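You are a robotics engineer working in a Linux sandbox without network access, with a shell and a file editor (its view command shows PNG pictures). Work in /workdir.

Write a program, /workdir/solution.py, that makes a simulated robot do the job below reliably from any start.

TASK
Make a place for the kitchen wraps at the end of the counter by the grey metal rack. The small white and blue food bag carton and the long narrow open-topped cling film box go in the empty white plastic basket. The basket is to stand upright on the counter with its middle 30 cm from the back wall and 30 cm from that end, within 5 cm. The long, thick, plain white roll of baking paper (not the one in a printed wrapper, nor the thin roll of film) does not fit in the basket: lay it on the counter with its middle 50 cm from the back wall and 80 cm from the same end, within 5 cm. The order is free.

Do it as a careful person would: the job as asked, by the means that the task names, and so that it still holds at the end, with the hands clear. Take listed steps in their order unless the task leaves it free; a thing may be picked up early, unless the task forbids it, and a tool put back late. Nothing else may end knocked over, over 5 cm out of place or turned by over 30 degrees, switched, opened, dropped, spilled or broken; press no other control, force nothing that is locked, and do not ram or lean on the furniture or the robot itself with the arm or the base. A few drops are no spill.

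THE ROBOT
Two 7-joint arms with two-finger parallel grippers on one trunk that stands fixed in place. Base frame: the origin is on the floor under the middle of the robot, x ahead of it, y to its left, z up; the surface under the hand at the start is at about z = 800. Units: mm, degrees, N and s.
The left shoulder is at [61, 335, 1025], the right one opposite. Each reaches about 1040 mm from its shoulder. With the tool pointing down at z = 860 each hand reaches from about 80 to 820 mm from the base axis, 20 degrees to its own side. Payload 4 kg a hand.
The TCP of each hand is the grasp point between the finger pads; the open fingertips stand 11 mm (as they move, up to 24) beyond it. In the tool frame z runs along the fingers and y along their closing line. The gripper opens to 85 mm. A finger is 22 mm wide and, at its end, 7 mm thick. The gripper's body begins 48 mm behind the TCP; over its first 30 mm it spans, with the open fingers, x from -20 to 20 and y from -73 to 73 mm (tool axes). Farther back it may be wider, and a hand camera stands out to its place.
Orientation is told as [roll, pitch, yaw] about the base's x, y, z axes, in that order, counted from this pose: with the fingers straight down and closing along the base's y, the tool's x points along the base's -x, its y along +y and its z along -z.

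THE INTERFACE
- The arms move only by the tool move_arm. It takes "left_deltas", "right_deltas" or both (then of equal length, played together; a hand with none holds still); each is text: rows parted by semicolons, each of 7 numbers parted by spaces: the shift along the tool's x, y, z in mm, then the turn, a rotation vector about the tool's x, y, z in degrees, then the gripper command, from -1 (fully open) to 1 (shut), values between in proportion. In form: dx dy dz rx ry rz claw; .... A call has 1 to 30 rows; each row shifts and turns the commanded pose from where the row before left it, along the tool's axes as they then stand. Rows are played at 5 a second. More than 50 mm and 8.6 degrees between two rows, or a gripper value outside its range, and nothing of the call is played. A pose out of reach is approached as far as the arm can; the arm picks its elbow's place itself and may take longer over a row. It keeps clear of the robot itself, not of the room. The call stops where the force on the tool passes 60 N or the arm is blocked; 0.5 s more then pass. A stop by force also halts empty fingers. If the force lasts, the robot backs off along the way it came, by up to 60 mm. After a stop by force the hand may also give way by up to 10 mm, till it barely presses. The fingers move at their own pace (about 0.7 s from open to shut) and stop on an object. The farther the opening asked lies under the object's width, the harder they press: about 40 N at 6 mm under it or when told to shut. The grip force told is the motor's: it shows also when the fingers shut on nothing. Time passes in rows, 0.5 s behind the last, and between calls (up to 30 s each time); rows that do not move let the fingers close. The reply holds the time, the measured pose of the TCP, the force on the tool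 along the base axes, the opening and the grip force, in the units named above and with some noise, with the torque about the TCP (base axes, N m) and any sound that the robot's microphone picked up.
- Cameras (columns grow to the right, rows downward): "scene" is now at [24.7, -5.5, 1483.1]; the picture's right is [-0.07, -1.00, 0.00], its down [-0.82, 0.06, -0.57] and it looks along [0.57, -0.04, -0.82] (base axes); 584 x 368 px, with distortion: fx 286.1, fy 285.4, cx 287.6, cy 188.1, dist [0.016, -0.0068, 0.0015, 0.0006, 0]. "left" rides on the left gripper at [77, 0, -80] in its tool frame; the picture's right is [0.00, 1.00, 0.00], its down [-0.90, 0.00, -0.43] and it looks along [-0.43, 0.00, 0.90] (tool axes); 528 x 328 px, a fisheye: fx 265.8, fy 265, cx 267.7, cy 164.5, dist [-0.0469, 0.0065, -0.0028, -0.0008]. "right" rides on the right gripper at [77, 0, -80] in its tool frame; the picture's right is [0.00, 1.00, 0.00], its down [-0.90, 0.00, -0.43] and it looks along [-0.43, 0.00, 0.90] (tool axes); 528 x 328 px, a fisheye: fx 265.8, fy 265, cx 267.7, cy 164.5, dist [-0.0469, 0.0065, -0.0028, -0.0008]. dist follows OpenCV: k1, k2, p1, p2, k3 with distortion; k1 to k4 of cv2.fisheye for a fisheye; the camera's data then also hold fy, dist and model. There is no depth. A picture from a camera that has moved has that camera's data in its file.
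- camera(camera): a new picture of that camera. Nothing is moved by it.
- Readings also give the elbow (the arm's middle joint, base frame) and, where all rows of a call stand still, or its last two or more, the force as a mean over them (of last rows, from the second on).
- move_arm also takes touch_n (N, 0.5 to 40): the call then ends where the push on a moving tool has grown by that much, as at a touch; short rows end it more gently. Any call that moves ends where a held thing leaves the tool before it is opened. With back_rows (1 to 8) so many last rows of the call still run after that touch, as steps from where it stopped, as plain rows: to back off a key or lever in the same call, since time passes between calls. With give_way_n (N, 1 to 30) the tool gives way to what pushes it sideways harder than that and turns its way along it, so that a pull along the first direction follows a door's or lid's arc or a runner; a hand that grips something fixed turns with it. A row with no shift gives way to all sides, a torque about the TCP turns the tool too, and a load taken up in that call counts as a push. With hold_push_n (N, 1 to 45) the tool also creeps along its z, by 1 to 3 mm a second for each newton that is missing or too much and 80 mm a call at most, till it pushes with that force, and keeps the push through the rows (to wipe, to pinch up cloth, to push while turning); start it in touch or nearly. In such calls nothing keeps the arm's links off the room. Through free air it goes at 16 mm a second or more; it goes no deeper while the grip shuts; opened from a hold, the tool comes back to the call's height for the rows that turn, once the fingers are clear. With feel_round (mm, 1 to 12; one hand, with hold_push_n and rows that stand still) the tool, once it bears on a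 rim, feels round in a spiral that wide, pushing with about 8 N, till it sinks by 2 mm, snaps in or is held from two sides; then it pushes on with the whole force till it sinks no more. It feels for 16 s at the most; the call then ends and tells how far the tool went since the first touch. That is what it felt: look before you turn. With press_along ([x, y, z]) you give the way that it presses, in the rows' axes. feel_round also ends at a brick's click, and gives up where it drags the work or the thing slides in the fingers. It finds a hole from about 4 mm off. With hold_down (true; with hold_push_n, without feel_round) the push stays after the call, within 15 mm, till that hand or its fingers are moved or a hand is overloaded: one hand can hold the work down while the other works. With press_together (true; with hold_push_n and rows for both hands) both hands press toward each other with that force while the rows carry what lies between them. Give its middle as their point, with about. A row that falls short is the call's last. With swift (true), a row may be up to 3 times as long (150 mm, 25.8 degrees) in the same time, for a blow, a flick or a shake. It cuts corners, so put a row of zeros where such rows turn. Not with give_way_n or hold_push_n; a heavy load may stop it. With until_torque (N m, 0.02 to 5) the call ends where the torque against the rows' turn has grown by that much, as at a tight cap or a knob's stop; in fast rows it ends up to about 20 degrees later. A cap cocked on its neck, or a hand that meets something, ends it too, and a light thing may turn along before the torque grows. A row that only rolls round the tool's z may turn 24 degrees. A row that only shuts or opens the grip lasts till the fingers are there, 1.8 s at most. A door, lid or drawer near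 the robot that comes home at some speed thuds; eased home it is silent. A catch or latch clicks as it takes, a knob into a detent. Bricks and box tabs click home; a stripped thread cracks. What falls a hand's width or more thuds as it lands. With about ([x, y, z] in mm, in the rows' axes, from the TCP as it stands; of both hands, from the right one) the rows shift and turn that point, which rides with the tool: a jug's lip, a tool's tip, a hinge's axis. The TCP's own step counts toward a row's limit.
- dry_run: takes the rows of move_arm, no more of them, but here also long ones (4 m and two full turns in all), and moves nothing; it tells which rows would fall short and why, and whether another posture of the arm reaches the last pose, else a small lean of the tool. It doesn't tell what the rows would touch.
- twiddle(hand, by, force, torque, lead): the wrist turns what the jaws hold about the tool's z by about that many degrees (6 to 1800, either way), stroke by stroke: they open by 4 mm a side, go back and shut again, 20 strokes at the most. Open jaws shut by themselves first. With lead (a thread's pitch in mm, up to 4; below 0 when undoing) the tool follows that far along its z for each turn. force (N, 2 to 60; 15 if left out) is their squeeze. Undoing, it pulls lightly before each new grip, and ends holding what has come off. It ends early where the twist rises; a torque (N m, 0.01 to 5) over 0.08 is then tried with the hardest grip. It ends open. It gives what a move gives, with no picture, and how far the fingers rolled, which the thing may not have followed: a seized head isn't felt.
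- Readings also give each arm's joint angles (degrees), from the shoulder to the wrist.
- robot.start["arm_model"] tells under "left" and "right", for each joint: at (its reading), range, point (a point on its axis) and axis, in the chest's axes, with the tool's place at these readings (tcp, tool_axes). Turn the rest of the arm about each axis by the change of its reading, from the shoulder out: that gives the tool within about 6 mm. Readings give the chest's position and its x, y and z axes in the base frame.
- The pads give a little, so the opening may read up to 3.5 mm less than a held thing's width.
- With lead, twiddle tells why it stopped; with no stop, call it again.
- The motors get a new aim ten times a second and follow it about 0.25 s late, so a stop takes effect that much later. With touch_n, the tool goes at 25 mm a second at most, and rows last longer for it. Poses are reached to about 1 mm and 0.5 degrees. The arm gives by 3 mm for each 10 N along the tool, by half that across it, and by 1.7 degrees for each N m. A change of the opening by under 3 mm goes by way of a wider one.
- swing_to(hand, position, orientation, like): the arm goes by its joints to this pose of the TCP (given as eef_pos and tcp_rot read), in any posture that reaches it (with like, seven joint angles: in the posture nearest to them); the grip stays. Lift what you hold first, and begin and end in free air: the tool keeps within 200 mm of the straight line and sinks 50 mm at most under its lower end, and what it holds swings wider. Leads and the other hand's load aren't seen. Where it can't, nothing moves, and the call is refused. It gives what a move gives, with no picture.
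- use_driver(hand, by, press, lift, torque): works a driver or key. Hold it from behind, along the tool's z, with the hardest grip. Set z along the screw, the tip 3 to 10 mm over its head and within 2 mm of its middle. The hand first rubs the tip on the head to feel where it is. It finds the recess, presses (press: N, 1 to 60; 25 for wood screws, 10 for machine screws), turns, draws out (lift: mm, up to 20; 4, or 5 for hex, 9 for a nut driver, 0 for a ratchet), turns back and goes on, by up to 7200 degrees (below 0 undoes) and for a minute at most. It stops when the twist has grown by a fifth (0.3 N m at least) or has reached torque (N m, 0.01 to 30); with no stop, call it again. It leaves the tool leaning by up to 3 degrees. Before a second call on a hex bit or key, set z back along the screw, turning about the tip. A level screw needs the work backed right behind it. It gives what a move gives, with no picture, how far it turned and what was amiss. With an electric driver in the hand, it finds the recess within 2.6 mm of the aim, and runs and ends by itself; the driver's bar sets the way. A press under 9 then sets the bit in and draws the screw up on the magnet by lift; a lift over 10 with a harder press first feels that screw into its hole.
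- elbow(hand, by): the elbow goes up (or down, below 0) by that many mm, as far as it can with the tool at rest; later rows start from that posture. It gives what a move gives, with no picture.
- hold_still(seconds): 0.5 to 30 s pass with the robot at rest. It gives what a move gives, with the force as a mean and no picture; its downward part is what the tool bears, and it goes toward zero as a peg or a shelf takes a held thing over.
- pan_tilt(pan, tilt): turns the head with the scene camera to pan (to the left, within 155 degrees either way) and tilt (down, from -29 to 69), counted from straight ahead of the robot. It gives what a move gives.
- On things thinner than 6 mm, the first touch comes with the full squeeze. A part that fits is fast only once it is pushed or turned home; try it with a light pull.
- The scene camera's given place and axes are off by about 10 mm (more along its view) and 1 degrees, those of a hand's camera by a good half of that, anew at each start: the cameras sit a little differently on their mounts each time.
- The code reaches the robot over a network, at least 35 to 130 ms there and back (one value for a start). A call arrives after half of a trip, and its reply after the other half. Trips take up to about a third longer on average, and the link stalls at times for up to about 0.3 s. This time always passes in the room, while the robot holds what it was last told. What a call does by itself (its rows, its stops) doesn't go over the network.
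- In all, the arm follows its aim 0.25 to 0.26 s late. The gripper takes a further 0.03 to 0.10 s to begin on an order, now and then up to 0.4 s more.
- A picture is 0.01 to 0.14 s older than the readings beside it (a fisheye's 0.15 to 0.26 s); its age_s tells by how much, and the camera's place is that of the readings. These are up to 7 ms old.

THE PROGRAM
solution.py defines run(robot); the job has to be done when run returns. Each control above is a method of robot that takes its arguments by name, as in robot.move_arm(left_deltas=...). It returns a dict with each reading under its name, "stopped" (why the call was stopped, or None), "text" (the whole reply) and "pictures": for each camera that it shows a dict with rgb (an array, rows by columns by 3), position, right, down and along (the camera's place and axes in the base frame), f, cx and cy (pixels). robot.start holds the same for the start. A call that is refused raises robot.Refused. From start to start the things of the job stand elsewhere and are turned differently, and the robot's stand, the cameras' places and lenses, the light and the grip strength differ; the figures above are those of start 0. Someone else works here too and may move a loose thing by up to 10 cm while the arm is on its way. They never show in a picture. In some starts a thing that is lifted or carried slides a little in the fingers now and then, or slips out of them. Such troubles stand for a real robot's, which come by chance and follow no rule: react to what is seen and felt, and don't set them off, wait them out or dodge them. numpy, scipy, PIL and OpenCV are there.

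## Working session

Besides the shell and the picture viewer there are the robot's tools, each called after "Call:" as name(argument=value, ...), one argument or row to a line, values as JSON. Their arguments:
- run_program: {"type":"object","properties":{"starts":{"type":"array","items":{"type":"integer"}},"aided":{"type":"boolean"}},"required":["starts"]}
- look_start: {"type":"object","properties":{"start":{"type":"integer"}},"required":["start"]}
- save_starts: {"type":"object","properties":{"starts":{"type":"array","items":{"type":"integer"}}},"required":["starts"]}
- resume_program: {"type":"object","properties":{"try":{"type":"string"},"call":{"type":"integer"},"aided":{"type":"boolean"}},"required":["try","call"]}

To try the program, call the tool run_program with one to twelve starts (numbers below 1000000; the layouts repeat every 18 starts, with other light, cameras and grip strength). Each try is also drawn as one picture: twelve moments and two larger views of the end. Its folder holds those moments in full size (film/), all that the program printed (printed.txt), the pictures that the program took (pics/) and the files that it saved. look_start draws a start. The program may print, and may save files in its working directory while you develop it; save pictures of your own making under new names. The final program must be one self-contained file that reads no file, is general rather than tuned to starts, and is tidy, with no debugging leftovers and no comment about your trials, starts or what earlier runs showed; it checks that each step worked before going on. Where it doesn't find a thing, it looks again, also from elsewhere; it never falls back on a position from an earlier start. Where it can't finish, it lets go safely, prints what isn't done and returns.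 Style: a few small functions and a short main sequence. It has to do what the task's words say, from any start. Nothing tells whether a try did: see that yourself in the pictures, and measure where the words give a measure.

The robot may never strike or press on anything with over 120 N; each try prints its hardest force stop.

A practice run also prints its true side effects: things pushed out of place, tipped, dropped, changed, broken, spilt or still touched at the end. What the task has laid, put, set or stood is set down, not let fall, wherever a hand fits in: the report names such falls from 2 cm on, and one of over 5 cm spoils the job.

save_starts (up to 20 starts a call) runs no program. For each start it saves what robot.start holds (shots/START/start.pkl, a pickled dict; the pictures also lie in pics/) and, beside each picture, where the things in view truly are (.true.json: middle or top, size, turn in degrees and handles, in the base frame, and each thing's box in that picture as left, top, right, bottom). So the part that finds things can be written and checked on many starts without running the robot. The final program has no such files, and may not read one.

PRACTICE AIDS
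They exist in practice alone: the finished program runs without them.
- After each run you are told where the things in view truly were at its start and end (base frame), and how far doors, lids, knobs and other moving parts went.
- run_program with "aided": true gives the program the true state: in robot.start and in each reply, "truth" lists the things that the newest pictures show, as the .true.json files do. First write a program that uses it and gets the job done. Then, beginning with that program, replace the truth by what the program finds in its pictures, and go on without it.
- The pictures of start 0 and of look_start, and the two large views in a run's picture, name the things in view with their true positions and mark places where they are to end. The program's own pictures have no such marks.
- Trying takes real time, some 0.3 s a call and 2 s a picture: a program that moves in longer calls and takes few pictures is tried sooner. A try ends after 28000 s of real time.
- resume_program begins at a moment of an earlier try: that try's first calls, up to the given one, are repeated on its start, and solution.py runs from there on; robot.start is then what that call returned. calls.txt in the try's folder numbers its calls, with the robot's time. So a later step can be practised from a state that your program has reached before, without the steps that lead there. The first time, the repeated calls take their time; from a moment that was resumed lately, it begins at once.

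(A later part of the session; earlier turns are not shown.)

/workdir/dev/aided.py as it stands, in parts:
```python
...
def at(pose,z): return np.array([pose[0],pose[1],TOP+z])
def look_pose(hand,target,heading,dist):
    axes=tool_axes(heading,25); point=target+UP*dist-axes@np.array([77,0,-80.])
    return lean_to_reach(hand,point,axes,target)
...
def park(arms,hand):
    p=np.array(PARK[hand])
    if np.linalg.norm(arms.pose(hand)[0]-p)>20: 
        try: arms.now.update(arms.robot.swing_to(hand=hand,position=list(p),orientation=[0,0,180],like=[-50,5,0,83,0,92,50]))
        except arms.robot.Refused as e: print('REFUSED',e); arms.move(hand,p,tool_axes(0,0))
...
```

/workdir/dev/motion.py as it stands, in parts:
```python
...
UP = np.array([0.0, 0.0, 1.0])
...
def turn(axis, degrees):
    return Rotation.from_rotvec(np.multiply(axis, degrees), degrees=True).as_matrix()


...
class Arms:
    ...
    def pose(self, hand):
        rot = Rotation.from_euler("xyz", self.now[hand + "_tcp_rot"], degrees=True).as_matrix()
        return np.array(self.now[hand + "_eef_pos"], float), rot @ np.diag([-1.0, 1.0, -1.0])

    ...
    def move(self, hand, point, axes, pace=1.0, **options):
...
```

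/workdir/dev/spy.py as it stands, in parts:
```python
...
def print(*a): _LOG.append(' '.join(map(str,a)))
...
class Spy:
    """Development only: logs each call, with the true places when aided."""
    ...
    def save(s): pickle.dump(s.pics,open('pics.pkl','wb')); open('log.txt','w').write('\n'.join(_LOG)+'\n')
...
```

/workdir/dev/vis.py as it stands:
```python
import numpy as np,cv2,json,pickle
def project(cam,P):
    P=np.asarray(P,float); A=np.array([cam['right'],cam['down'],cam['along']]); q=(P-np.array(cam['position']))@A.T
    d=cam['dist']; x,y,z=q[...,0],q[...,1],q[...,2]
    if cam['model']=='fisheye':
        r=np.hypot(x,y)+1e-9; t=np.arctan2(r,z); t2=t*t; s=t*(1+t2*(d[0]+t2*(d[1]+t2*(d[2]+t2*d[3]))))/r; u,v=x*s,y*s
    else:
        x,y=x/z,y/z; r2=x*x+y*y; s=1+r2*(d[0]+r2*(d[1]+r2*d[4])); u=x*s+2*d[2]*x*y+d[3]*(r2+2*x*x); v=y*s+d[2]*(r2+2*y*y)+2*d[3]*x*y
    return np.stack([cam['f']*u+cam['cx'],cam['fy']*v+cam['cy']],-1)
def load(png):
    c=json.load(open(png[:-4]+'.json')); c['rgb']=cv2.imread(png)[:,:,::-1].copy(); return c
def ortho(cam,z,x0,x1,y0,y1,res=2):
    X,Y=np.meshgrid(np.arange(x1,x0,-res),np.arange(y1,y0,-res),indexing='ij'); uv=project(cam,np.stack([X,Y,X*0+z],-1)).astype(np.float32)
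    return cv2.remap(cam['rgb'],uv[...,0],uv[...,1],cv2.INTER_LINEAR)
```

Call:
run_program(
  starts=[1,2,3,6,8,9,10,11],
  aided=true,
)

```text
start 1: the program ran to its end; ended at 138 s after 84 calls; force stops 0; side effects: none; picture: runs/007_start1/film.png
truly, at the start (base frame, mm): food bag carton middle [843.0, 126.0, 826.0], turned 81.0 degrees; white basket top [417.0, 136.0, 804.0], turned -84.0 degrees; cling film box middle [530.0, 468.0, 824.0], turned -148.0 degrees; white basket middle [417.0, 136.0, 857.0], turned -84.0 degrees; counter end top [730.0, -400.0, 800.0], turned -90.0 degrees; unwrapped baking paper roll middle [697.0, 156.0, 825.0], turned 72.0 degrees; black counter top [660.0, 490.0, 800.0], turned -90.0 degrees
truly, at the end (base frame, mm): food bag carton middle [843.0, 126.0, 826.0], turned 81.0 degrees; white basket top [738.0, -350.0, 804.0], turned -87.0 degrees; cling film box middle [701.0, -352.0, 832.0], turned 93.0 degrees; white basket middle [738.0, -350.0, 857.0], turned -87.0 degrees; counter end top [730.0, -400.0, 800.0], turned -90.0 degrees; unwrapped baking paper roll middle [551.0, 150.0, 825.0], turned 0.0 degrees; black counter top [660.0, 490.0, 800.0], turned -90.0 degrees
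truly, parts that move: kitchen scale tare button slides from 0 (shut) to 2 (open) mm: -0 at the start, -0 to -0 on the way, -0 at the end; kettle switch turns from 0 (shut) to 14 (open) degrees: 0 at the start, 0 to 0 on the way, 0 at the end; carton flap turns from 0 (shut) to 170 (open) degrees: 0 at the start, 0 to 0 on the way, 0 at the end; second drawer slides from 0 (shut) to 595 (open) mm: 0 at the start, 0 to 0 on the way, 0 at the end; third drawer slides from 0 (shut) to 595 (open) mm: 0 at the start, 0 to 0 on the way, 0 at the end; rear dust tab turns from 0 (shut) to 150 (open) degrees: 0 at the start, 0 to 0 on the way, 0 at the end
['LOST']

start 2: the program ran to its end; ended at 200 s after 139 calls; force stops 0; side effects: carton was dropped, not set down; picture: runs/007_start2/film.png
truly, at the start (base frame, mm): food bag carton middle [715.0, -115.0, 826.0], turned -176.0 degrees; white basket top [372.0, -6.0, 804.0], turned -95.0 degrees; cling film box middle [371.0, 356.0, 824.0], turned -136.0 degrees; white basket middle [372.0, -6.0, 857.0], turned -95.0 degrees; counter end top [630.0, -450.0, 800.0], turned -90.0 degrees; unwrapped baking paper roll middle [733.0, 129.0, 825.0], turned -176.0 degrees; black counter top [560.0, 440.0, 800.0], turned -90.0 degrees; carton flap middle [622.0, -122.0, 824.0], turned to 0.0 degrees (shut 0.0, open 170.0)
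truly, at the end (base frame, mm): food bag carton middle [713.0, -380.0, 830.0], turned -97.0 degrees; white basket top [650.0, -401.0, 804.0], turned -96.0 degrees; cling film box middle [616.0, -397.0, 832.0], turned -96.0 degrees; white basket middle [650.0, -401.0, 857.0], turned -96.0 degrees; counter end top [630.0, -450.0, 800.0], turned -90.0 degrees; unwrapped baking paper roll middle [451.0, 100.0, 825.0], turned -180.0 degrees; black counter top [560.0, 440.0, 800.0], turned -90.0 degrees; large folded baking paper sheet middle [397.0, 750.0, 800.0], its own corners [[318.0, 570.0, 800.0], [318.0, 570.0, 800.0], [317.0, 930.0, 800.0], [317.0, 930.0, 800.0]], 52% lying open
truly, parts that move: carton flap turns from 0 (shut) to 170 (open) degrees: 0 at the start, 0 to 0 on the way, 0 at the end; kitchen scale tare button slides from 0 (shut) to 2 (open) mm: -0 at the start, -0 to -0 on the way, -0 at the end; kettle switch turns from 0 (shut) to 14 (open) degrees: 0 at the start, 0 to 0 on the way, 0 at the end; right wide cupboard door turns from 0 (shut) to 108 (open) degrees: 0 at the start, 0 to 0 on the way, 0 at the end; second drawer slides from 0 (shut) to 595 (open) mm: 0 at the start, 0 to 0 on the way, 0 at the end; third drawer slides from 0 (shut) to 595 (open) mm: 0 at the start, 0 to 0 on the way, 0 at the end
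['LOST', 'LOST', 'LOST', 'LOST']

start 3: the program ran to its end; ended at 140 s after 86 calls; force stops 0; side effects: none; picture: runs/007_start3/film.png
truly, at the start (base frame, mm): food bag carton middle [725.0, -208.0, 826.0], turned -145.0 degrees; white basket top [383.0, -89.0, 804.0], turned 63.0 degrees; cling film box middle [405.0, 383.0, 824.0], turned -143.0 degrees; white basket middle [383.0, -89.0, 857.0], turned 63.0 degrees; counter end top [630.0, -500.0, 800.0], turned -90.0 degrees; unwrapped baking paper roll middle [709.0, 185.0, 825.0], turned 0.0 degrees; black counter top [560.0, 390.0, 800.0], turned -90.0 degrees; carton flap middle [649.0, -262.0, 824.0], turned to 0.0 degrees (shut 0.0, open 170.0)
truly, at the end (base frame, mm): food bag carton middle [675.0, -463.0, 830.0], turned -117.0 degrees; white basket top [644.0, -447.0, 804.0], turned 63.0 degrees; cling film box middle [612.0, -431.0, 832.0], turned -117.0 degrees; white basket middle [644.0, -447.0, 857.0], turned 63.0 degrees; counter end top [630.0, -500.0, 800.0], turned -90.0 degrees; unwrapped baking paper roll middle [454.0, 50.0, 825.0], turned 0.0 degrees; black counter top [560.0, 390.0, 800.0], turned -90.0 degrees; large folded baking paper sheet middle [397.0, 700.0, 800.0], its own corners [[318.0, 520.0, 800.0], [318.0, 520.0, 800.0], [317.0, 880.0, 800.0], [317.0, 880.0, 800.0]], 52% lying open
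truly, parts that move: carton flap turns from 0 (shut) to 170 (open) degrees: 0 at the start, 0 to 0 on the way, 0 at the end; kitchen scale tare button slides from 0 (shut) to 2 (open) mm: -0 at the start, -0 to -0 on the way, -0 at the end; kettle switch turns from 0 (shut) to 14 (open) degrees: 0 at the start, 0 to 0 on the way, 0 at the end; kettle lid turns from 0 (shut) to 82 (open) degrees: -0 at the start, -0 to -0 on the way, -0 at the end; right wide cupboard door turns from 0 (shut) to 108 (open) degrees: 0 at the start, 0 to 0 on the way, 0 at the end; front dust tab turns from 0 (shut) to 150 (open) degrees: 0 at the start, 0 to 0 on the way, 0 at the end; second drawer slides from 0 (shut) to 595 (open) mm: 0 at the start, 0 to 0 on the way, 0 at the end; third drawer slides from 0 (shut) to 595 (open) mm: 0 at the start, 0 to 0 on the way, 0 at the end
[]

start 6: the program ran to its end; ended at 163 s after 102 calls; force stops 0; side effects: none; picture: runs/007_start6/film.png
truly, at the start (base frame, mm): food bag carton middle [761.0, 96.0, 826.0], turned 91.0 degrees; white basket top [449.0, -22.0, 804.0], turned 84.0 degrees; cling film box middle [295.0, 442.0, 824.0], turned 38.0 degrees; white basket middle [449.0, -22.0, 857.0], turned 84.0 degrees; counter end top [630.0, -450.0, 800.0], turned -90.0 degrees; unwrapped baking paper roll middle [605.0, 235.0, 825.0], turned 0.0 degrees; black counter top [560.0, 440.0, 800.0], turned -90.0 degrees; kitchen scale tare button middle [617.0, 340.0, 819.0], slid to -0.0 (shut 0.0, open 2.0)
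truly, at the end (base frame, mm): food bag carton middle [680.0, -401.0, 830.0], turned 86.0 degrees; white basket top [646.0, -399.0, 804.0], turned 86.0 degrees; cling film box middle [606.0, -396.0, 833.0], turned -95.0 degrees; white basket middle [646.0, -399.0, 857.0], turned 86.0 degrees; counter end top [630.0, -450.0, 800.0], turned -90.0 degrees; unwrapped baking paper roll middle [450.0, 100.0, 825.0], turned 0.0 degrees; black counter top [560.0, 440.0, 800.0], turned -90.0 degrees; large folded baking paper sheet middle [397.0, 750.0, 800.0], its own corners [[318.0, 570.0, 800.0], [318.0, 570.0, 800.0], [317.0, 930.0, 800.0], [317.0, 930.0, 800.0]], 52% lying open
truly, parts that move: kitchen scale tare button slides from 0 (shut) to 2 (open) mm: -0 at the start, -0 to -0 on the way, -0 at the end; kettle switch turns from 0 (shut) to 14 (open) degrees: 0 at the start, 0 to 0 on the way, 0 at the end; right wide cupboard door turns from 0 (shut) to 108 (open) degrees: 0 at the start, 0 to 0 on the way, 0 at the end; second drawer slides from 0 (shut) to 595 (open) mm: 0 at the start, 0 to 0 on the way, 0 at the end; carton flap turns from 0 (shut) to 170 (open) degrees: 0 at the start, 0 to 0 on the way, 0 at the end; third drawer slides from 0 (shut) to 595 (open) mm: 0 at the start, 0 to 0 on the way, 0 at the end
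['LOST']

start 8: the program ran to its end; ended at 171 s after 107 calls; force stops 0; side effects: none; picture: runs/007_start8/film.png
truly, at the start (base frame, mm): food bag carton middle [787.0, -107.0, 826.0], turned 133.0 degrees; white basket top [419.0, 49.0, 804.0], turned 178.0 degrees; cling film box middle [355.0, 429.0, 824.0], turned 77.0 degrees; white basket middle [419.0, 49.0, 857.0], turned 178.0 degrees; counter end top [680.0, -400.0, 800.0], turned -90.0 degrees; unwrapped baking paper roll middle [774.0, 312.0, 825.0], turned 0.0 degrees; black counter top [610.0, 490.0, 800.0], turned -90.0 degrees; kitchen scale tare button middle [645.0, 390.0, 819.0], slid to -0.0 (shut 0.0, open 2.0); carton flap middle [723.0, -39.0, 824.0], turned to 0.0 degrees (shut 0.0, open 170.0)
truly, at the end (base frame, mm): food bag carton middle [693.0, -382.0, 830.0], turned 0.0 degrees; white basket top [692.0, -347.0, 804.0], turned 179.0 degrees; cling film box middle [693.0, -308.0, 833.0], turned 179.0 degrees; white basket middle [692.0, -347.0, 857.0], turned 179.0 degrees; counter end top [680.0, -400.0, 800.0], turned -90.0 degrees; unwrapped baking paper roll middle [498.0, 150.0, 825.0], turned 0.0 degrees; black counter top [610.0, 490.0, 800.0], turned -90.0 degrees; large folded baking paper sheet middle [447.0, 800.0, 800.0], its own corners [[368.0, 620.0, 800.0], [368.0, 620.0, 800.0], [367.0, 980.0, 800.0], [367.0, 980.0, 800.0]], 52% lying open
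truly, parts that move: kitchen scale tare button slides from 0 (shut) to 2 (open) mm: -0 at the start, -0 to -0 on the way, -0 at the end; carton flap turns from 0 (shut) to 170 (open) degrees: 0 at the start, 0 to 0 on the way, 0 at the end; right wide cupboard door turns from 0 (shut) to 108 (open) degrees: 0 at the start, 0 to 0 on the way, 0 at the end; second drawer slides from 0 (shut) to 595 (open) mm: 0 at the start, 0 to 0 on the way, 0 at the end; kettle switch turns from 0 (shut) to 14 (open) degrees: 0 at the start, 0 to 0 on the way, 0 at the end; third drawer slides from 0 (shut) to 595 (open) mm: 0 at the start, 0 to 0 on the way, 0 at the end
['MOVED low']

start 9: the program ran to its end; ended at 148 s after 87 calls; force stops 0; side effects: none; picture: runs/007_start9/film.png
truly, at the start (base frame, mm): food bag carton middle [634.0, -38.0, 826.0], turned 172.0 degrees; white basket top [352.0, -62.0, 804.0], turned -90.0 degrees; cling film box middle [298.0, 360.0, 824.0], turned -136.0 degrees; white basket middle [352.0, -62.0, 857.0], turned -90.0 degrees; counter end top [630.0, -450.0, 800.0], turned -90.0 degrees; unwrapped baking paper roll middle [460.0, 192.0, 825.0], turned 1.0 degrees; black counter top [560.0, 440.0, 800.0], turned -90.0 degrees; carton flap middle [542.0, -26.0, 824.0], turned to 0.0 degrees (shut 0.0, open 170.0); kitchen scale tare button middle [645.0, 340.0, 819.0], slid to -0.0 (shut 0.0, open 2.0)
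truly, at the end (base frame, mm): food bag carton middle [680.0, -395.0, 830.0], turned -89.0 degrees; white basket top [647.0, -399.0, 804.0], turned -89.0 degrees; cling film box middle [607.0, -399.0, 833.0], turned -89.0 degrees; white basket middle [647.0, -399.0, 857.0], turned -89.0 degrees; counter end top [630.0, -450.0, 800.0], turned -90.0 degrees; unwrapped baking paper roll middle [450.0, 100.0, 825.0], turned 0.0 degrees; black counter top [560.0, 440.0, 800.0], turned -90.0 degrees; large folded baking paper sheet middle [397.0, 750.0, 800.0], its own corners [[318.0, 570.0, 800.0], [318.0, 570.0, 800.0], [317.0, 930.0, 800.0], [317.0, 930.0, 800.0]], 52% lying open
truly, parts that move: carton flap turns from 0 (shut) to 170 (open) degrees: 0 at the start, 0 to 0 on the way, 0 at the end; kitchen scale tare button slides from 0 (shut) to 2 (open) mm: -0 at the start, -0 to -0 on the way, -0 at the end; right wide cupboard door turns from 0 (shut) to 108 (open) degrees: 0 at the start, 0 to 0 on the way, 0 at the end; second drawer slides from 0 (shut) to 595 (open) mm: 0 at the start, 0 to 0 on the way, 0 at the end; third drawer slides from 0 (shut) to 595 (open) mm: 0 at the start, 0 to 0 on the way, 0 at the end
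[]

start 10: the program ran to its end; ended at 135 s after 86 calls; force stops 0; side effects: none; picture: runs/007_start10/film.png
truly, at the start (base frame, mm): food bag carton middle [757.0, 52.0, 826.0], turned 98.0 degrees; white basket top [469.0, -28.0, 804.0], turned 171.0 degrees; cling film box middle [507.0, 336.0, 824.0], turned -167.0 degrees; white basket middle [469.0, -28.0, 857.0], turned 171.0 degrees; counter end top [680.0, -400.0, 800.0], turned -90.0 degrees; unwrapped baking paper roll middle [633.0, 223.0, 825.0], turned -177.0 degrees; black counter top [610.0, 490.0, 800.0], turned -90.0 degrees
truly, at the end (base frame, mm): food bag carton middle [694.0, -386.0, 830.0], turned 171.0 degrees; white basket top [701.0, -351.0, 804.0], turned 171.0 degrees; cling film box middle [707.0, -312.0, 832.0], turned 171.0 degrees; white basket middle [701.0, -351.0, 857.0], turned 171.0 degrees; counter end top [680.0, -400.0, 800.0], turned -90.0 degrees; unwrapped baking paper roll middle [500.0, 150.0, 825.0], turned 180.0 degrees; black counter top [610.0, 490.0, 800.0], turned -90.0 degrees; large folded baking paper sheet middle [447.0, 800.0, 800.0], its own corners [[368.0, 620.0, 800.0], [368.0, 620.0, 800.0], [367.0, 980.0, 800.0], [367.0, 980.0, 800.0]], 52% lying open
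truly, parts that move: kitchen scale tare button slides from 0 (shut) to 2 (open) mm: -0 at the start, -0 to -0 on the way, -0 at the end; carton flap turns from 0 (shut) to 170 (open) degrees: 0 at the start, 0 to 0 on the way, 0 at the end; second drawer slides from 0 (shut) to 595 (open) mm: 0 at the start, 0 to 0 on the way, 0 at the end; kettle switch turns from 0 (shut) to 14 (open) degrees: 0 at the start, 0 to 0 on the way, 0 at the end; third drawer slides from 0 (shut) to 595 (open) mm: 0 at the start, 0 to 0 on the way, 0 at the end
[]

start 11: the program ran to its end; ended at 147 s after 87 calls; force stops 0; side effects: none; picture: runs/007_start11/film.png
truly, at the start (base frame, mm): food bag carton middle [864.0, -119.0, 826.0], turned 161.0 degrees; white basket top [458.0, -49.0, 804.0], turned 90.0 degrees; cling film box middle [370.0, 336.0, 824.0], turned -106.0 degrees; white basket middle [458.0, -49.0, 857.0], turned 90.0 degrees; counter end top [680.0, -500.0, 800.0], turned -90.0 degrees; unwrapped baking paper roll middle [646.0, 6.0, 825.0], turned -94.0 degrees; black counter top [610.0, 390.0, 800.0], turned -90.0 degrees; kitchen scale tare button middle [686.0, 290.0, 819.0], slid to -0.0 (shut 0.0, open 2.0)
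truly, at the end (base frame, mm): food bag carton middle [729.0, -445.0, 830.0], turned -88.0 degrees; white basket top [694.0, -448.0, 804.0], turned 92.0 degrees; cling film box middle [656.0, -449.0, 833.0], turned -88.0 degrees; white basket middle [694.0, -448.0, 857.0], turned 92.0 degrees; counter end top [680.0, -500.0, 800.0], turned -90.0 degrees; unwrapped baking paper roll middle [499.0, 50.0, 825.0], turned 0.0 degrees; black counter top [610.0, 390.0, 800.0], turned -90.0 degrees; large folded baking paper sheet middle [447.0, 700.0, 800.0], its own corners [[368.0, 520.0, 800.0], [368.0, 520.0, 800.0], [367.0, 880.0, 800.0], [367.0, 880.0, 800.0]], 52% lying open
truly, parts that move: kitchen scale tare button slides from 0 (shut) to 2 (open) mm: -0 at the start, -0 to -0 on the way, -0 at the end; carton flap turns from 0 (shut) to 170 (open) degrees: 0 at the start, 0 to 0 on the way, 0 at the end; kettle switch turns from 0 (shut) to 14 (open) degrees: 0 at the start, 0 to 0 on the way, 0 at the end; right wide cupboard door turns from 0 (shut) to 108 (open) degrees: 0 at the start, 0 to 0 on the way, 0 at the end; second drawer slides from 0 (shut) to 595 (open) mm: 0 at the start, 0 to 0 on the way, 0 at the end; third drawer slides from 0 (shut) to 595 (open) mm: 0 at the start, 0 to 0 on the way, 0 at the end
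[]
```

```bash
cd /workdir; show(){ grep -v ' came \(left\|right\|scene\) $' runs/007_start$1/log.txt | sed -E 's/ q\[[^]]*\]//' | cut -c1-250; }; for s in 1 6; do echo == $s; show $s | grep -B4 -A3 "LOST\|MOVED"; done; echo == 8; show 8 | grep -B3 -A1 MOVED; echo == 2; show 2 | grep -B3 -A2 "LOST"; grep -h swin runs/007_start[13]/log.txt | cut -c1-100 | head
```

```text
== 1
#15 32.2 move l p[532 467 833] r[0 0 -148] F[0.5 0.6 -0.5] T[0.01 -0.03 0.01] o85.6 g0.1 
#18 33.6 move l p[531 468 833] r[-0 0 -148] F[-1.0 0.4 -1.3] T[0.00 -0.01 0.03] o47.9 g20.2 C(531, 467, 824, -148, 0) 
#19 35.4 move l p[531 470 973] r[-0 0 -148] F[0.6 0.0 -2.6] T[0.01 -0.03 0.00] o47.9 g19.9 C(531, 469, 964, -149, 0) 
#21 38.5 move l p[458 310 973] r[-0 0 157] F[-0.2 -2.0 0.8] T[0.05 0.00 0.02] o41.0 g0.0 C(486, 371, 824, 178, 0) STOP stopped in row 13 (left hand): the held thing left the tool; the commanded pose is now the measured one heard: thud
LOST
#22 40.1 hold 
#25 43.8 hold 
#26 46.4 move l p[482 408 1126] r[-0 25 96] F[-0.7 -0.4 0.8] T[0.03 0.01 -0.01] o85.1 g0.1 
== 6
#13 26.6 move l p[297 441 890] r[-0 0 -142] F[-0.3 -0.6 0.3] T[0.04 0.02 0.01] o85.4 g0.1 
#15 29.6 move l p[294 442 833] r[-0 0 -142] F[0.1 0.4 -0.5] T[0.02 -0.01 -0.04] o85.4 g0.1 
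#18 31.2 move l p[294 442 832] r[0 -0 -142] F[0.2 0.3 0.3] T[-0.02 0.03 -0.01] o48.2 g20.9 
#19 33.4 move l p[295 441 973] r[0 0 -142] F[0.8 0.3 -0.2] T[0.02 -0.02 -0.01] o41.3 g0.0 C(295, 441, 824, 38, 0) STOP stopped in row 6 (left hand): the held thing left the tool; the commanded pose is now the measured one
LOST
#20 34.9 hold 
#23 38.6 hold 
#24 43.2 move l p[298 478 1125] r[-0 25 84] F[-0.4 -0.9 0.2] T[0.00 0.00 0.03] o85.5 g0.1 
== 8
#11 27.1 move l p[347 394 1064] r[-0 25 -103] F[0.1 0.7 -0.1] T[0.00 -0.01 0.00] o85.3 g0.0 
#13 29.4 move l p[355 430 892] r[0 0 -103] F[0.3 0.4 -0.2] T[0.00 0.01 -0.02] o85.3 g0.1 C(318, 378, 824, 76, 0) 
#14 29.4 came left C(317, 377, 824, 76, 0) 
MOVED low
#15 30.8 move l p[356 427 998] r[0 0 -103] F[-0.7 -0.5 -1.1] T[0.00 0.04 0.03] o85.3 g0.0 C(301, 355, 824, 76, 0) 
== 2
#38 60.9 move r p[715 -116 838] r[0 10 -176] F[-0.7 0.6 -0.3] T[0.02 -0.01 0.00] o63.4 g6.5 K(715, -116, 827, -176, 0) 
#39 62.7 move r p[714 -119 977] r[-0 10 -176] F[0.0 -0.7 -0.6] T[0.00 0.01 0.00] o63.4 g6.6 K(715, -118, 959, -176, 1) 
#41 66.7 move r p[425 -11 975] r[-0 10 -100] F[-0.4 0.1 0.8] T[-0.03 0.02 0.00] o60.3 g0.0 K(434, 17, 830, -96, 0) STOP stopped in row 17 (right hand): the held thing left the tool; the commanded pose is now the measured one
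LOST
#42 68.2 hold 
#45 71.9 hold 
--
#58 89.0 move l p[435 16 886] r[-0 10 84] F[0.1 -0.1 -0.1] T[0.03 0.01 0.00] o58.2 g0.1 
#59 90.2 move l p[435 16 886] r[-0 10 84] F[0.1 -0.6 -0.2] T[0.01 -0.04 0.00] o56.5 g0.1 
#60 91.5 move l p[435 16 886] r[-0 10 84] F[-0.5 1.0 -1.0] T[0.00 0.01 0.01] o55.4 g0.0 
LOST
#61 93.1 hold 
#64 96.7 hold 
--
#76 106.6 move l p[438 15 887] r[0 10 83] F[-1.0 0.6 -0.6] T[-0.01 -0.01 0.01] o57.7 g0.1 
#77 107.9 move l p[438 15 887] r[0 10 83] F[0.0 -0.7 0.1] T[0.00 0.02 0.03] o56.9 g0.1 
#78 109.1 move l p[438 15 887] r[0 10 83] F[0.2 0.4 -0.6] T[0.00 0.04 -0.02] o55.5 g0.0 
LOST
#79 110.7 hold 
#82 114.4 hold 
--
#109 165.3 move l p[733 128 831] r[-0 10 -176] F[-0.6 -0.3 -0.4] T[0.03 -0.47 -0.01] o50.8 g41.1 R(733, 129, 826, -176, 0) 
#110 166.5 move l p[733 130 865] r[0 10 -176] F[-1.2 0.0 -3.2] T[0.01 -0.02 0.02] o50.8 g40.8 R(733, 130, 859, -176, 1) 
#112 169.9 move l p[451 99 866] r[0 10 180] F[0.6 0.8 0.8] T[0.06 0.02 -0.03] o44.6 g0.3 R(493, 105, 825, -179, 0) STOP stopped in row 10 (left hand): the held thing left the tool; the commanded pose is now the measured one
LOST
#113 171.4 hold 
#116 175.1 hold 
#4 13.7 swin l p[260 600 1150] r[0 0 180] q[-49 3 5 85 -0 93 54] F[0.7 0.6 0.2] T[0.00 -0.01 -0.02] 
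#9 25.2 swin r p[260 -540 1150] r[0 0 180] q[-43 -3 3 91 0 93 46] F[0.6 -0.3 1.0] T[0.03 0.02 0.00] 
#47 77.3 swin l p[260 600 1150] r[0 -0 180] q[-58 3 -4 84 0 93 54] F[0.2 -0.9 0.5] T[0.00 0.00 -0.01
#63 110.2 swin r p[260 -540 1150] r[0 0 -180] q[-55 -3 -8 90 -0 93 47] F[0.0 -0.6 0.0] T[-0.01 0.00 
#83 138.2 swin l p[260 600 1150] r[-0 0 -180] q[-44 3 10 85 -1 92 54] F[-0.4 0.4 -0.4] T[-0.03 -0.02
#4 11.5 swin l p[260 599 1150] r[-0 0 180] q[-42 2 12 85 -1 92 54] F[0.1 -1.0 1.4] T[0.08 -0.06 0.01
#9 23.3 swin r p[260 -540 1151] r[0 -0 180] q[-54 -3 -7 90 -0 93 47] F[-0.4 0.4 1.2] T[0.02 0.01 -0.
#30 55.0 swin l p[260 600 1150] r[0 -0 -180] q[-47 3 8 84 -0 93 54] F[0.5 0.3 0.0] T[0.03 -0.02 -0.0
#65 111.0 swin r p[260 -540 1150] r[0 0 180] q[-57 -3 -9 90 -0 93 47] F[-0.2 0.1 0.8] T[0.00 0.01 0.
#85 140.3 swin l p[260 600 1149] r[0 0 -180] q[-46 3 9 85 -0 92 54] F[0.8 0.7 0.7] T[-0.01 0.01 0.01
```

```bash
cd /workdir/dev; cat > t2.py <<'E'
from vis import *
import glob
ims=[]
for d in sorted(glob.glob('../runs/00[67]_*')):
    P=pickle.load(open(d+'/pics.pkl','rb'))
    c=[(n,cam,p,T) for n,cam,p,T,_ in P if cam!='scene' and T['K'][2] in(830,831) and p['position'][2]>1150 and abs(T['B'][1])<200]
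    if c:
        im=cv2.resize(c[0][2]['rgb'][:,:,::-1],(528,328))[:,100:440].copy(); cv2.putText(im,d[8:],(4,14),0,0.45,(0,255,255),1); ims.append(im)
    print(d,[(cam[0],p['rgb'].shape[:2],round(p['f'])) for n,cam,p,T,_ in P[:3]],[int(np.median(p['rgb'])) for n,cam,p,T,_ in P if cam=='left'][:12])
while len(ims)%4: ims.append(ims[0]*0)
cv2.imwrite('a.png',np.vstack([np.hstack(ims[i:i+4]) for i in range(0,len(ims),4)]))
E
python3 t2.py
```

```text
../runs/006_start4 [('s', (368, 584), 251), ('r', (328, 528), 266), ('l', (328, 528), 266)] [51, 32, 38, 34, 31, 94, 91, 30, 35, 35, 30, 29]
../runs/006_start5 [('s', (368, 584), 280), ('r', (328, 528), 266), ('l', (328, 528), 266)] [39, 29, 23, 32, 38, 58, 71, 21, 33, 31, 34, 26]
../runs/006_start6 [('s', (368, 584), 294), ('r', (328, 528), 266), ('l', (328, 528), 266)] [32, 25, 40, 19, 31, 76, 73, 22, 24, 22, 27, 22]
../runs/006_start7 [('s', (368, 584), 285), ('r', (328, 528), 266), ('l', (328, 528), 266)] [25, 22, 28, 29, 28, 70, 66]
../runs/007_start1 [('s', (368, 584), 237), ('r', (328, 528), 266), ('l', (328, 528), 266)] [42, 30, 25, 25, 36, 73, 44, 27, 23, 28, 68, 69]
../runs/007_start10 [('s', (368, 584), 293), ('r', (328, 528), 266), ('l', (328, 528), 266)] [40, 29, 29, 29, 31, 55, 46, 40, 24, 39, 66, 49]
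../runs/007_start11 [('s', (368, 584), 275), ('r', (328, 528), 266), ('l', (328, 528), 266)] [46, 37, 47, 42, 40, 110, 102, 38, 46, 43, 41, 32]
../runs/007_start2 [('s', (368, 584), 231), ('r', (328, 528), 266), ('l', (328, 528), 266)] [33, 26, 34, 26, 26, 75, 69, 68, 92, 94, 83, 68]
../runs/007_start3 [('s', (368, 584), 239), ('r', (328, 528), 266), ('l', (328, 528), 266)] [35, 31, 31, 32, 34, 93, 84, 21, 28, 32, 32, 30]
../runs/007_start6 [('s', (368, 584), 294), ('r', (328, 528), 266), ('l', (328, 528), 266)] [32, 25, 34, 25, 22, 28, 47, 34, 23, 22, 66, 73]
../runs/007_start8 [('s', (368, 584), 233), ('r', (328, 528), 266), ('l', (328, 528), 266)] [32, 31, 33, 30, 59, 34, 36, 48, 48, 24, 27, 41]
../runs/007_start9 [('s', (368, 584), 267), ('r', (328, 528), 266), ('l', (328, 528), 266)] [39, 35, 58, 38, 39, 101, 99, 31, 48, 46, 41, 34]
```

View /workdir/dev/a.png

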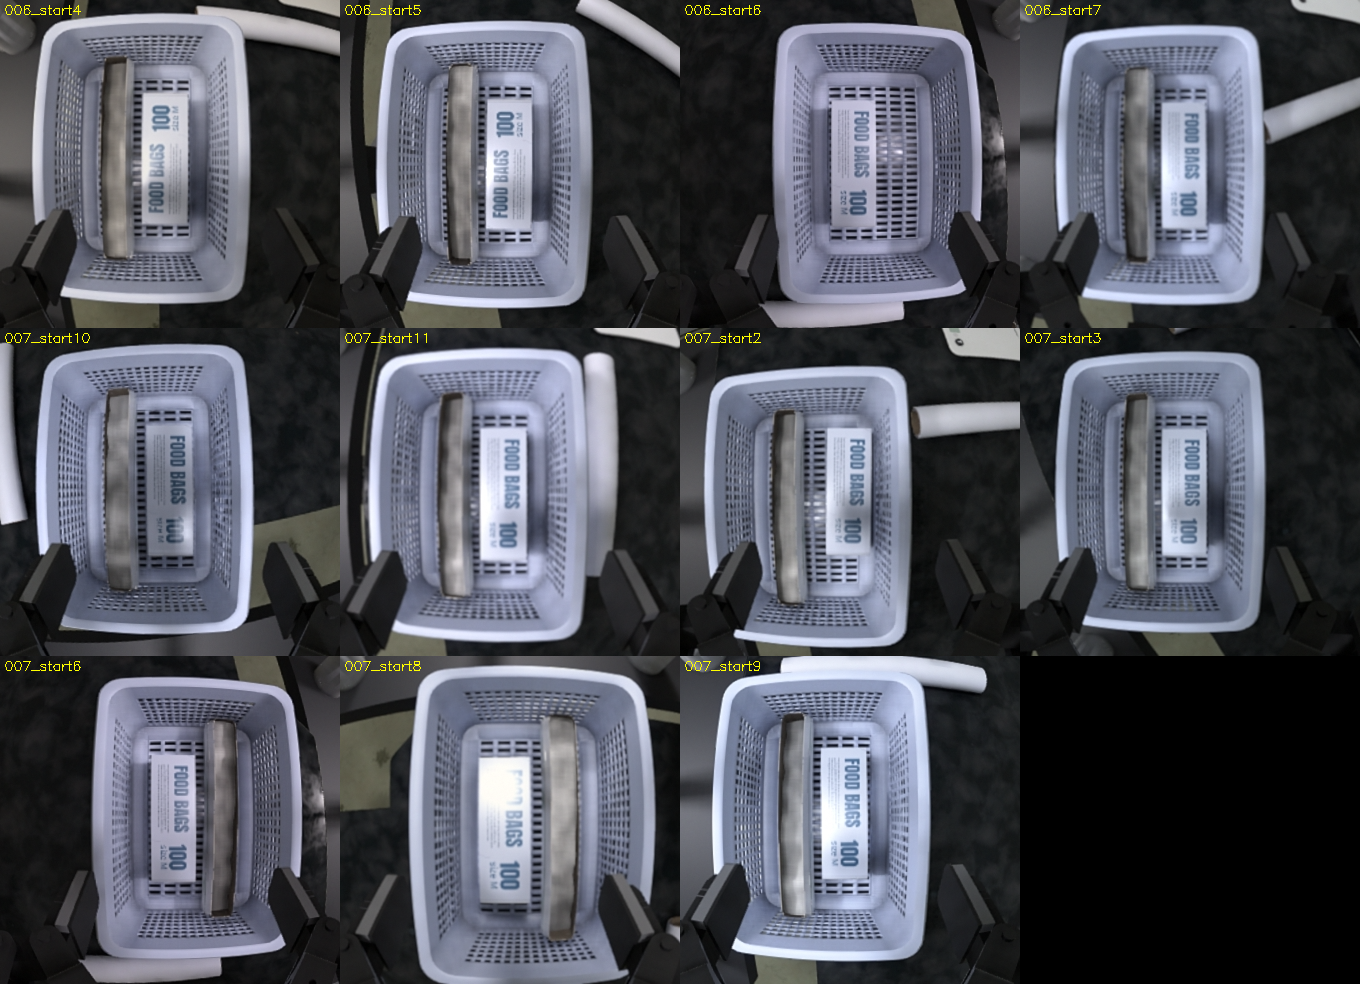

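```bash
cd /workdir/dev; cat > t3.py <<'E'
from vis import *
import glob
rows=[]
def feats(rgb):
    f=np.log(cv2.GaussianBlur(rgb.astype(np.float32),(0,0),0.8)+12); r,g,b=f[...,0],f[...,1],f[...,2]
    out=[rgb[:,:,::-1]]
    for m,s in [(r-b,500),(g-b,800),(g-0.6*r-0.4*b,2000)]:
        out.append(cv2.cvtColor(np.clip(128+s*(m-np.median(m)),0,255).astype(np.uint8),cv2.COLOR_GRAY2BGR))
    return np.hstack([o[:,90:440] for o in out])
for d in ['007_start2','007_start8','006_start7']:
    P=pickle.load(open('../runs/'+d+'/pics.pkl','rb'))
    c=[(n,cam,p,T) for n,cam,p,T,_ in P if cam!='scene' and T['K'][2] in(830,831) and p['position'][2]>1150 and abs(T['B'][1])<200]
    rows.append(feats(c[0][2]['rgb']))
rows.append(feats(P[3][2]['rgb']))
cv2.imwrite('a.png',np.vstack(rows))
E
python3 t3.py
```

```text
(no output)
```

View /workdir/dev/a.png

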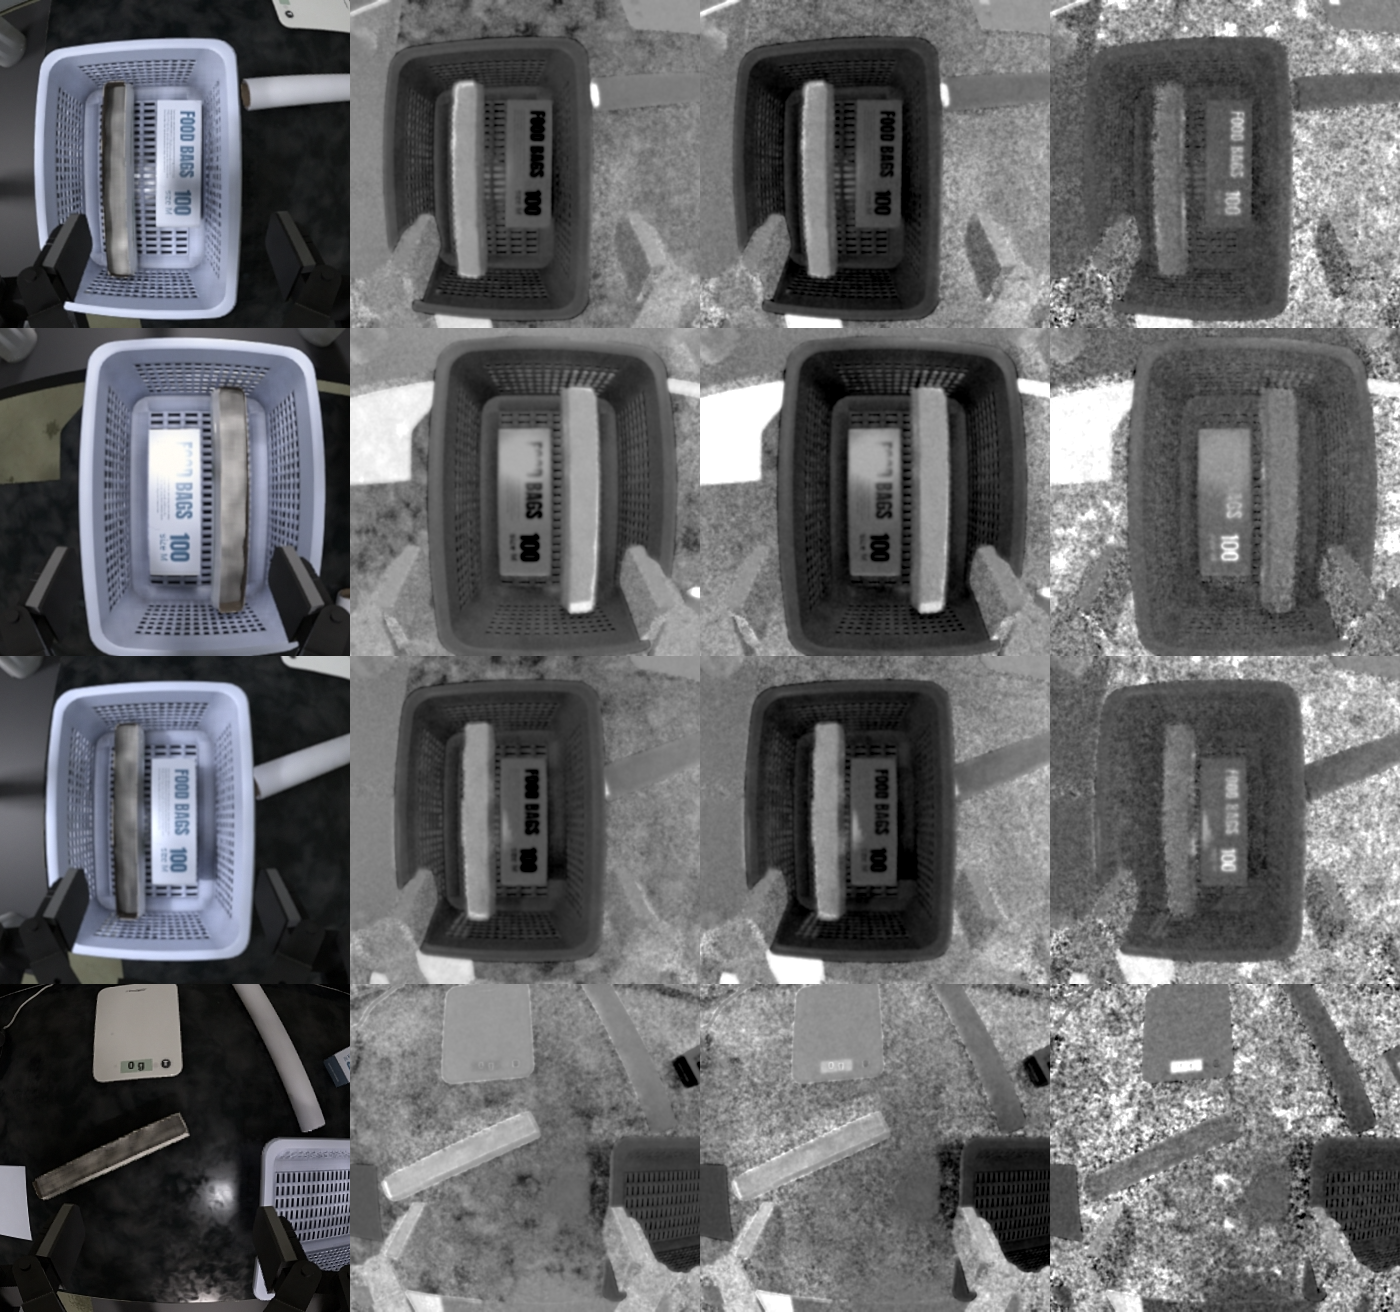

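```bash
cd /workdir/dev; cat > percep.py <<'E'
from motion import *

class View:
    def __init__(self, picture, mount=np.zeros(6)):
        self.picture = picture
        smooth = cv2.GaussianBlur(np.asarray(picture["rgb"], np.float32), (0, 0), 0.7)
        self.colour = np.log(smooth + 12)
        self.remount(mount)

    def remount(self, mount):
        given = np.array([self.picture[k] for k in ("right", "down", "along")], float).T
        self.eye = np.asarray(self.picture["position"], float) + given @ mount[:3]
        self.axes = given @ turn(mount[3:], 1)

    def project(self, points):
        pic = self.picture
        x, y, z = np.moveaxis(((points - self.eye) @ self.axes), -1, 0)
        k = pic["dist"]
        if pic["model"] == "fisheye":
            off = np.hypot(x, y) + 1e-6
            angle = np.arctan2(off, z)
            scale = angle * np.polyval([*k[::-1], 1], angle**2) / off
            u, v = x * scale, y * scale
            clear = (angle < 1.0) & ~((v > 0.15) & (abs(u) > 0.27))
        else:
            x, y = x / np.maximum(z, 1), y / np.maximum(z, 1)
            r2 = x * x + y * y
            scale = np.polyval([k[4], k[1], k[0], 1], r2) + 2 * k[2] * y + 2 * k[3] * x
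            u, v = x * scale + k[3] * r2, y * scale + k[2] * r2
            clear = r2 < 2.5
        u, v = u * pic["f"] + pic["cx"], v * pic["fy"] + pic["cy"]
        rows, columns = self.colour.shape[:2]
        return u, v, clear & (u > 1) & (v > 1) & (u < columns - 2) & (v < rows - 2)

    def sample(self, points):
        u, v, seen = self.project(points)
        return cv2.remap(self.colour, u.astype(np.float32), v.astype(np.float32), cv2.INTER_LINEAR), seen

@dataclass(eq=False)
class Thing:
    name: str
    size: tuple
    corner: float
    skirt: float
    tint: tuple
    round: bool=False

BASKET=Thing('B',(385,275,115),35,10,(0,0,3))
FILM=Thing('C',(312,48,48),4,48,(6,3,-6))
CARTON=Thing('K',(184,64,53),4,53,(-2,0,4))
ROLL=Thing('R',(360,51,51),12,51,(1,1,0),True)
TH={t.name:t for t in (BASKET,FILM,CARTON,ROLL)}

def frames(poses):
    return Rotation.from_euler('ZY',poses[...,3:5],degrees=True).as_matrix()

def outline(thing, poses, eye, count):
    """poses: x y z yaw slope"""
    half=np.array(thing.size)/2
    out=np.repeat([[1.,0,0],[-1,0,0],[0,1,0],[0,-1,0]],count,0)
    share=np.tile((np.arange(count)+0.5)/count*2-1,4)[:,None]
    edge=out*half+out[:,[1,0,2]]*share*(half-thing.corner)
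    R=frames(poses); c=np.einsum('ni,nij->nj',eye-poses[:,:3],R)
    faces=c@out.T>np.abs(out)@half
    pts=np.repeat(edge[None],len(poses),0)
    if thing.round:
        pts[...,2]=np.where(faces,-1,1)*np.sqrt(half[1]**2-edge[:,1]**2)
        d=np.hypot(c[:,1],c[:,2]); ang=np.arctan2(c[:,2],c[:,1])[:,None]-out[2*count:,1]*np.arccos(np.minimum(half[1]/d,1))[:,None]
        pts[:,2*count:,1],pts[:,2*count:,2]=half[1]*np.cos(ang),half[1]*np.sin(ang)
    else:
        pts[...,2]=half[2]-faces*thing.skirt
    Rt=R.transpose(0,2,1)
    return poses[:,None,:3]+pts@Rt, out@Rt

def steps(view,thing,poses,gap,count):
    p,n=outline(thing,poses,view.eye,count)
    a,sa=view.sample(p-gap*n); b,sb=view.sample(p+gap*n)
    return a-b,sa&sb

def match(views,thing,poses,gap,count,tint):
    tot=0; cnt=0
    for v in views:
        d,seen=steps(v,thing,poses,gap,count)
        tot=tot+(np.tanh(d@np.float32(tint))*seen).mean(1)
    return tot/len(views)

def fit(views,thing,guess,spread,tries=4000,tint=None):
    rng=np.random.default_rng(0); spread=np.array(spread,float); tint=tint or thing.tint
    poses=guess+spread*rng.uniform(-1,1,(tries,5))
    for gap,count,keep in ((14,4,200),(10,5,100),(7,6,50),(5,8,30),(4,10,20),(3,12,10),(2.5,16,10),(2.5,16,10)):
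        s=np.concatenate([match(views,thing,poses[i:i+8000],gap,count,tint) for i in range(0,len(poses),8000)])
        best=poses[np.argsort(-s)[:keep]]
        poses=np.repeat(best,20,0); poses=np.r_[best,np.clip(poses+rng.normal(size=poses.shape)*(gap-1.5)*np.array([.7,.7,.7,.3,.3]),guess-spread,guess+spread)]
    return np.median(best,0),s.max()

def edge_pixels(view,thing,pose,span=6,count=24):
    p,n=outline(thing,pose[None],view.eye,count); p,n=p[0],n[0]
    o=np.arange(-span,span+.1,0.5); line=p[:,None]+o[:,None]*n[:,None]
    col,seen=view.sample(line); fall=np.maximum(-np.gradient(np.exp(col[...,2]),axis=1),1e-6)**4
    off=fall@o/fall.sum(1)
    pix=np.stack(view.project(p+off[:,None]*n)[:2],1)
    tang=np.stack(view.project(p+off[:,None]*n+np.cross(n,UP))[:2],1)-pix
    nrm=tang[:,::-1]*[1,-1]/np.linalg.norm(tang,axis=1,keepdims=True)
    return pix,nrm*seen.all(1)[:,None]
def tpose(T,k): v=T[k]; return np.array([v[0],v[1],v[2]+(0.5 if k in 'BKR' else 0),v[3],0.])
E
cat > t4.py <<'E'
# true mounts: fit each camera's mount to the basket at its true pose over all high views
from percep import *
import glob,pickle,time
np.set_printoptions(precision=1,suppress=True,linewidth=200)
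M={}; allres=[]
for d in sorted(glob.glob('../runs/00[67]_*')):
    P=pickle.load(open(d+'/pics.pkl','rb'))
    for cam in ('left','right','scene'):
        obs=[]
        for i,(n,c,p,T,_) in enumerate(P):
            if c!=cam or p['position'][2]<1170 or (cam=='scene' and i not in (6,len(P)-1)): continue
            v=View(p); tp=tpose(T,'B'); pose,s=fit([v],BASKET,tp,(40,40,20,5,3),1000)
            if s>0.55: obs.append((v,tp,*edge_pixels(v,BASKET,pose)))
        def res(m):
            out=[]
            for v,tp,pix,nrm in obs:
                v.remount(m); p,_=outline(BASKET,tp[None],v.eye,24); out.append(((np.stack(v.project(p[0])[:2],1)-pix)*nrm).sum(1))
            return np.concatenate(out)
        r=least_squares(res,np.zeros(6),loss='soft_l1',f_scale=0.5); M[d,cam]=r.x
        print(d[8:],cam,len(obs),r.x,'med res %.2f'%np.median(np.abs(r.fun[r.fun!=0])))
        if cam!='scene': allres.append(r.fun.reshape(-1,96))
A=np.vstack(allres); A[A==0]=np.nan; print(np.nanmedian(A,0).reshape(4,24))
pickle.dump(M,open('mounts.pkl','wb'))
E
time python3 t4.py
```

```text
006_start4 left 2 [-2.8 -1.  -6.7  0.3  0.3  0.1] med res 0.23
006_start4 right 3 [-1.5  0.3  3.7 -0.5  0.7  0.2] med res 0.31
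006_start4 scene 2 [ 3.4 -3.2 -3.7 -1.  -0.2 -0.2] med res 0.19
006_start5 left 3 [-4.9 17.3  6.7  2.1  0.8  0. ] med res 0.39
006_start5 right 5 [-0.3  1.7  1.3  0.4 -0.  -0.1] med res 0.51
006_start5 scene 2 [-21.8 -14.5   3.7  -0.4   0.6  -0.2] med res 0.41
006_start6 left 3 [-8.4  5.1 -9.8  0.6  0.3  0.5] med res 0.44
006_start6 right 3 [15.9 -3.  -6.7 -1.5 -1.5 -0.6] med res 0.92
006_start6 scene 2 [ 2.3 -4.9  6.3 -0.2  0.7  0.7] med res 0.25
006_start7 left 2 [  4.9   1.2 -11.1   0.9  -0.   -0.1] med res 0.16
006_start7 right 4 [  3.6   3.8 -10.6   0.9   0.3  -0.3] med res 0.31
006_start7 scene 2 [-6.8 -2.5 17.9 -0.6  0.   0.2] med res 0.26
007_start1 left 2 [ 1.8  4.6  2.8  0.1  0.7 -1.3] med res 0.47
007_start1 right 4 [ 5.   4.4 -4.3  1.2 -0.3  0.5] med res 0.27
007_start1 scene 2 [ 7.3  9.2  5.4 -0.1 -0.4 -0.1] med res 0.25
007_start10 left 3 [ 1.8  7.7  4.3  1.  -0.6  0.5] med res 0.23
007_start10 right 4 [ 2.2  2.  -8.   0.1  0.8 -0.1] med res 0.23
007_start10 scene 2 [-3.9 -0.9 -4.8  0.  -0.6  0.4] med res 0.25
007_start11 left 3 [ 2.4  0.9  0.3 -0.1  0.1 -0. ] med res 0.60
007_start11 right 5 [ 0.8  2.6 10.4  0.9  0.5  0.2] med res 0.51
007_start11 scene 2 [-11.8  -0.1   2.3   0.3  -0.3   0. ] med res 0.21
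007_start2 left 5 [ 2.4  8.3 -7.9  0.3  0.  -0.7] med res 0.41
007_start2 right 4 [ 2.5 -2.1 -5.1 -0.2 -0.9  0.6] med res 0.34
007_start2 scene 2 [-10.6  -6.4   8.6  -0.2   0.9  -0.9] med res 0.16
007_start3 left 2 [ 0.1  5.3  9.6  0.8  0.4 -0.3] med res 0.14
007_start3 right 4 [ 5.  -2.7 -8.4 -0.1  0.1 -0.1] med res 0.23
007_start3 scene 2 [  2.    5.3 -12.4  -0.3   0.3   1.5] med res 0.19
007_start6 left 4 [-8.9  6.  -9.2  0.6  0.2  0.7] med res 0.38
007_start6 right 3 [17.5  6.7 -6.4 -0.  -1.8 -0.8] med res 0.48
007_start6 scene 2 [ 2.5 -5.3  6.4 -0.2  0.7  0.7] med res 0.25
007_start8 left 3 [ 0.5 -3.9  3.4 -0.4  0.4  0.4] med res 0.41
007_start8 right 5 [ 1.9  5.4 -5.1  0.3  0.   0.5] med res 0.25
007_start8 scene 2 [ 6.6  6.5 -1.8  0.3  0.4  0.8] med res 0.21
007_start9 left 1 [-0.  -1.1 -2.  -1.1 -0.6 -0.8] med res 0.27
007_start9 right 4 [10.7  0.4  5.3 -0.6 -1.2 -0.8] med res 0.69
007_start9 scene 2 [  4.2  -5.8 -20.2   0.1   1.4   0.6] med res 0.20
[[-0.1  0.  -0.   0.1  0.   0.  -0.   0.   0.1  0.1  0.1  0.   0.   0.1  0.1  0.1  0.1  0.1  0.1  0.2  0.1  0.2  0.2  0.2]
 [-0.  -0.  -0.  -0.  -0.  -0.1 -0.   0.   0.   0.1  0.1  0.   0.   0.1  0.1  0.1  0.   0.1  0.   0.1 -0.   0.1  0.1 -0. ]
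 [ 0.1  0.1  0.1  0.1  0.1 -0.  -0.  -0.1 -0.1 -0.1 -0.1 -0.1 -0.1 -0.  -0.  -0.   0.  -0.2 -0.2 -0.2 -0.2 -0.2 -0.2 -0.3]
 [ 0.1  0.1  0.   0.  -0.   0.   0.  -0.  -0.  -0.  -0.1 -0.1 -0.1 -0.1 -0.1 -0.1 -0.  -0.1 -0.1 -0.2 -0.2 -0.2 -0.2 -0.3]]
real	0m10.410s
user	0m9.920s
sys	0m0.476s
```

```bash
cd /workdir; cat > dev/calrun.py <<'E'
def run(robot):
    robot=Spy(robot); arms=Arms(robot)
    e=[t for t in robot.start['truth'] if t['name']=='counter end'][0]['top']; wall,end=e[0]+320,e[1]-250; robot.T['W']=(wall,end)
    def look(hand,target,heading,dist,twice=False):
        arms.move(hand,*look_pose(hand,np.array(target,float),heading,dist))
        if twice: robot.camera(camera=hand)
        robot.hold_still(seconds=0.6); robot.camera(camera=hand)
    try:
        robot.pan_tilt(pan=0,tilt=52); b=at(P(robot,'B'),115)
        look('left',b,60,330); look('left',b,-60,330,True); look('left',[560,300,850],0,420)
        park(arms,'left')
        look('right',b,-60,330); look('right',b,60,330,True); look('right',[780,-330,850],0,400)
        park(arms,'right'); robot.camera(camera='scene')
    finally: robot.save()
E
cat dev/motion.py dev/spy.py dev/aided.py dev/calrun.py > solution.py
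```

```text
(no output)
```

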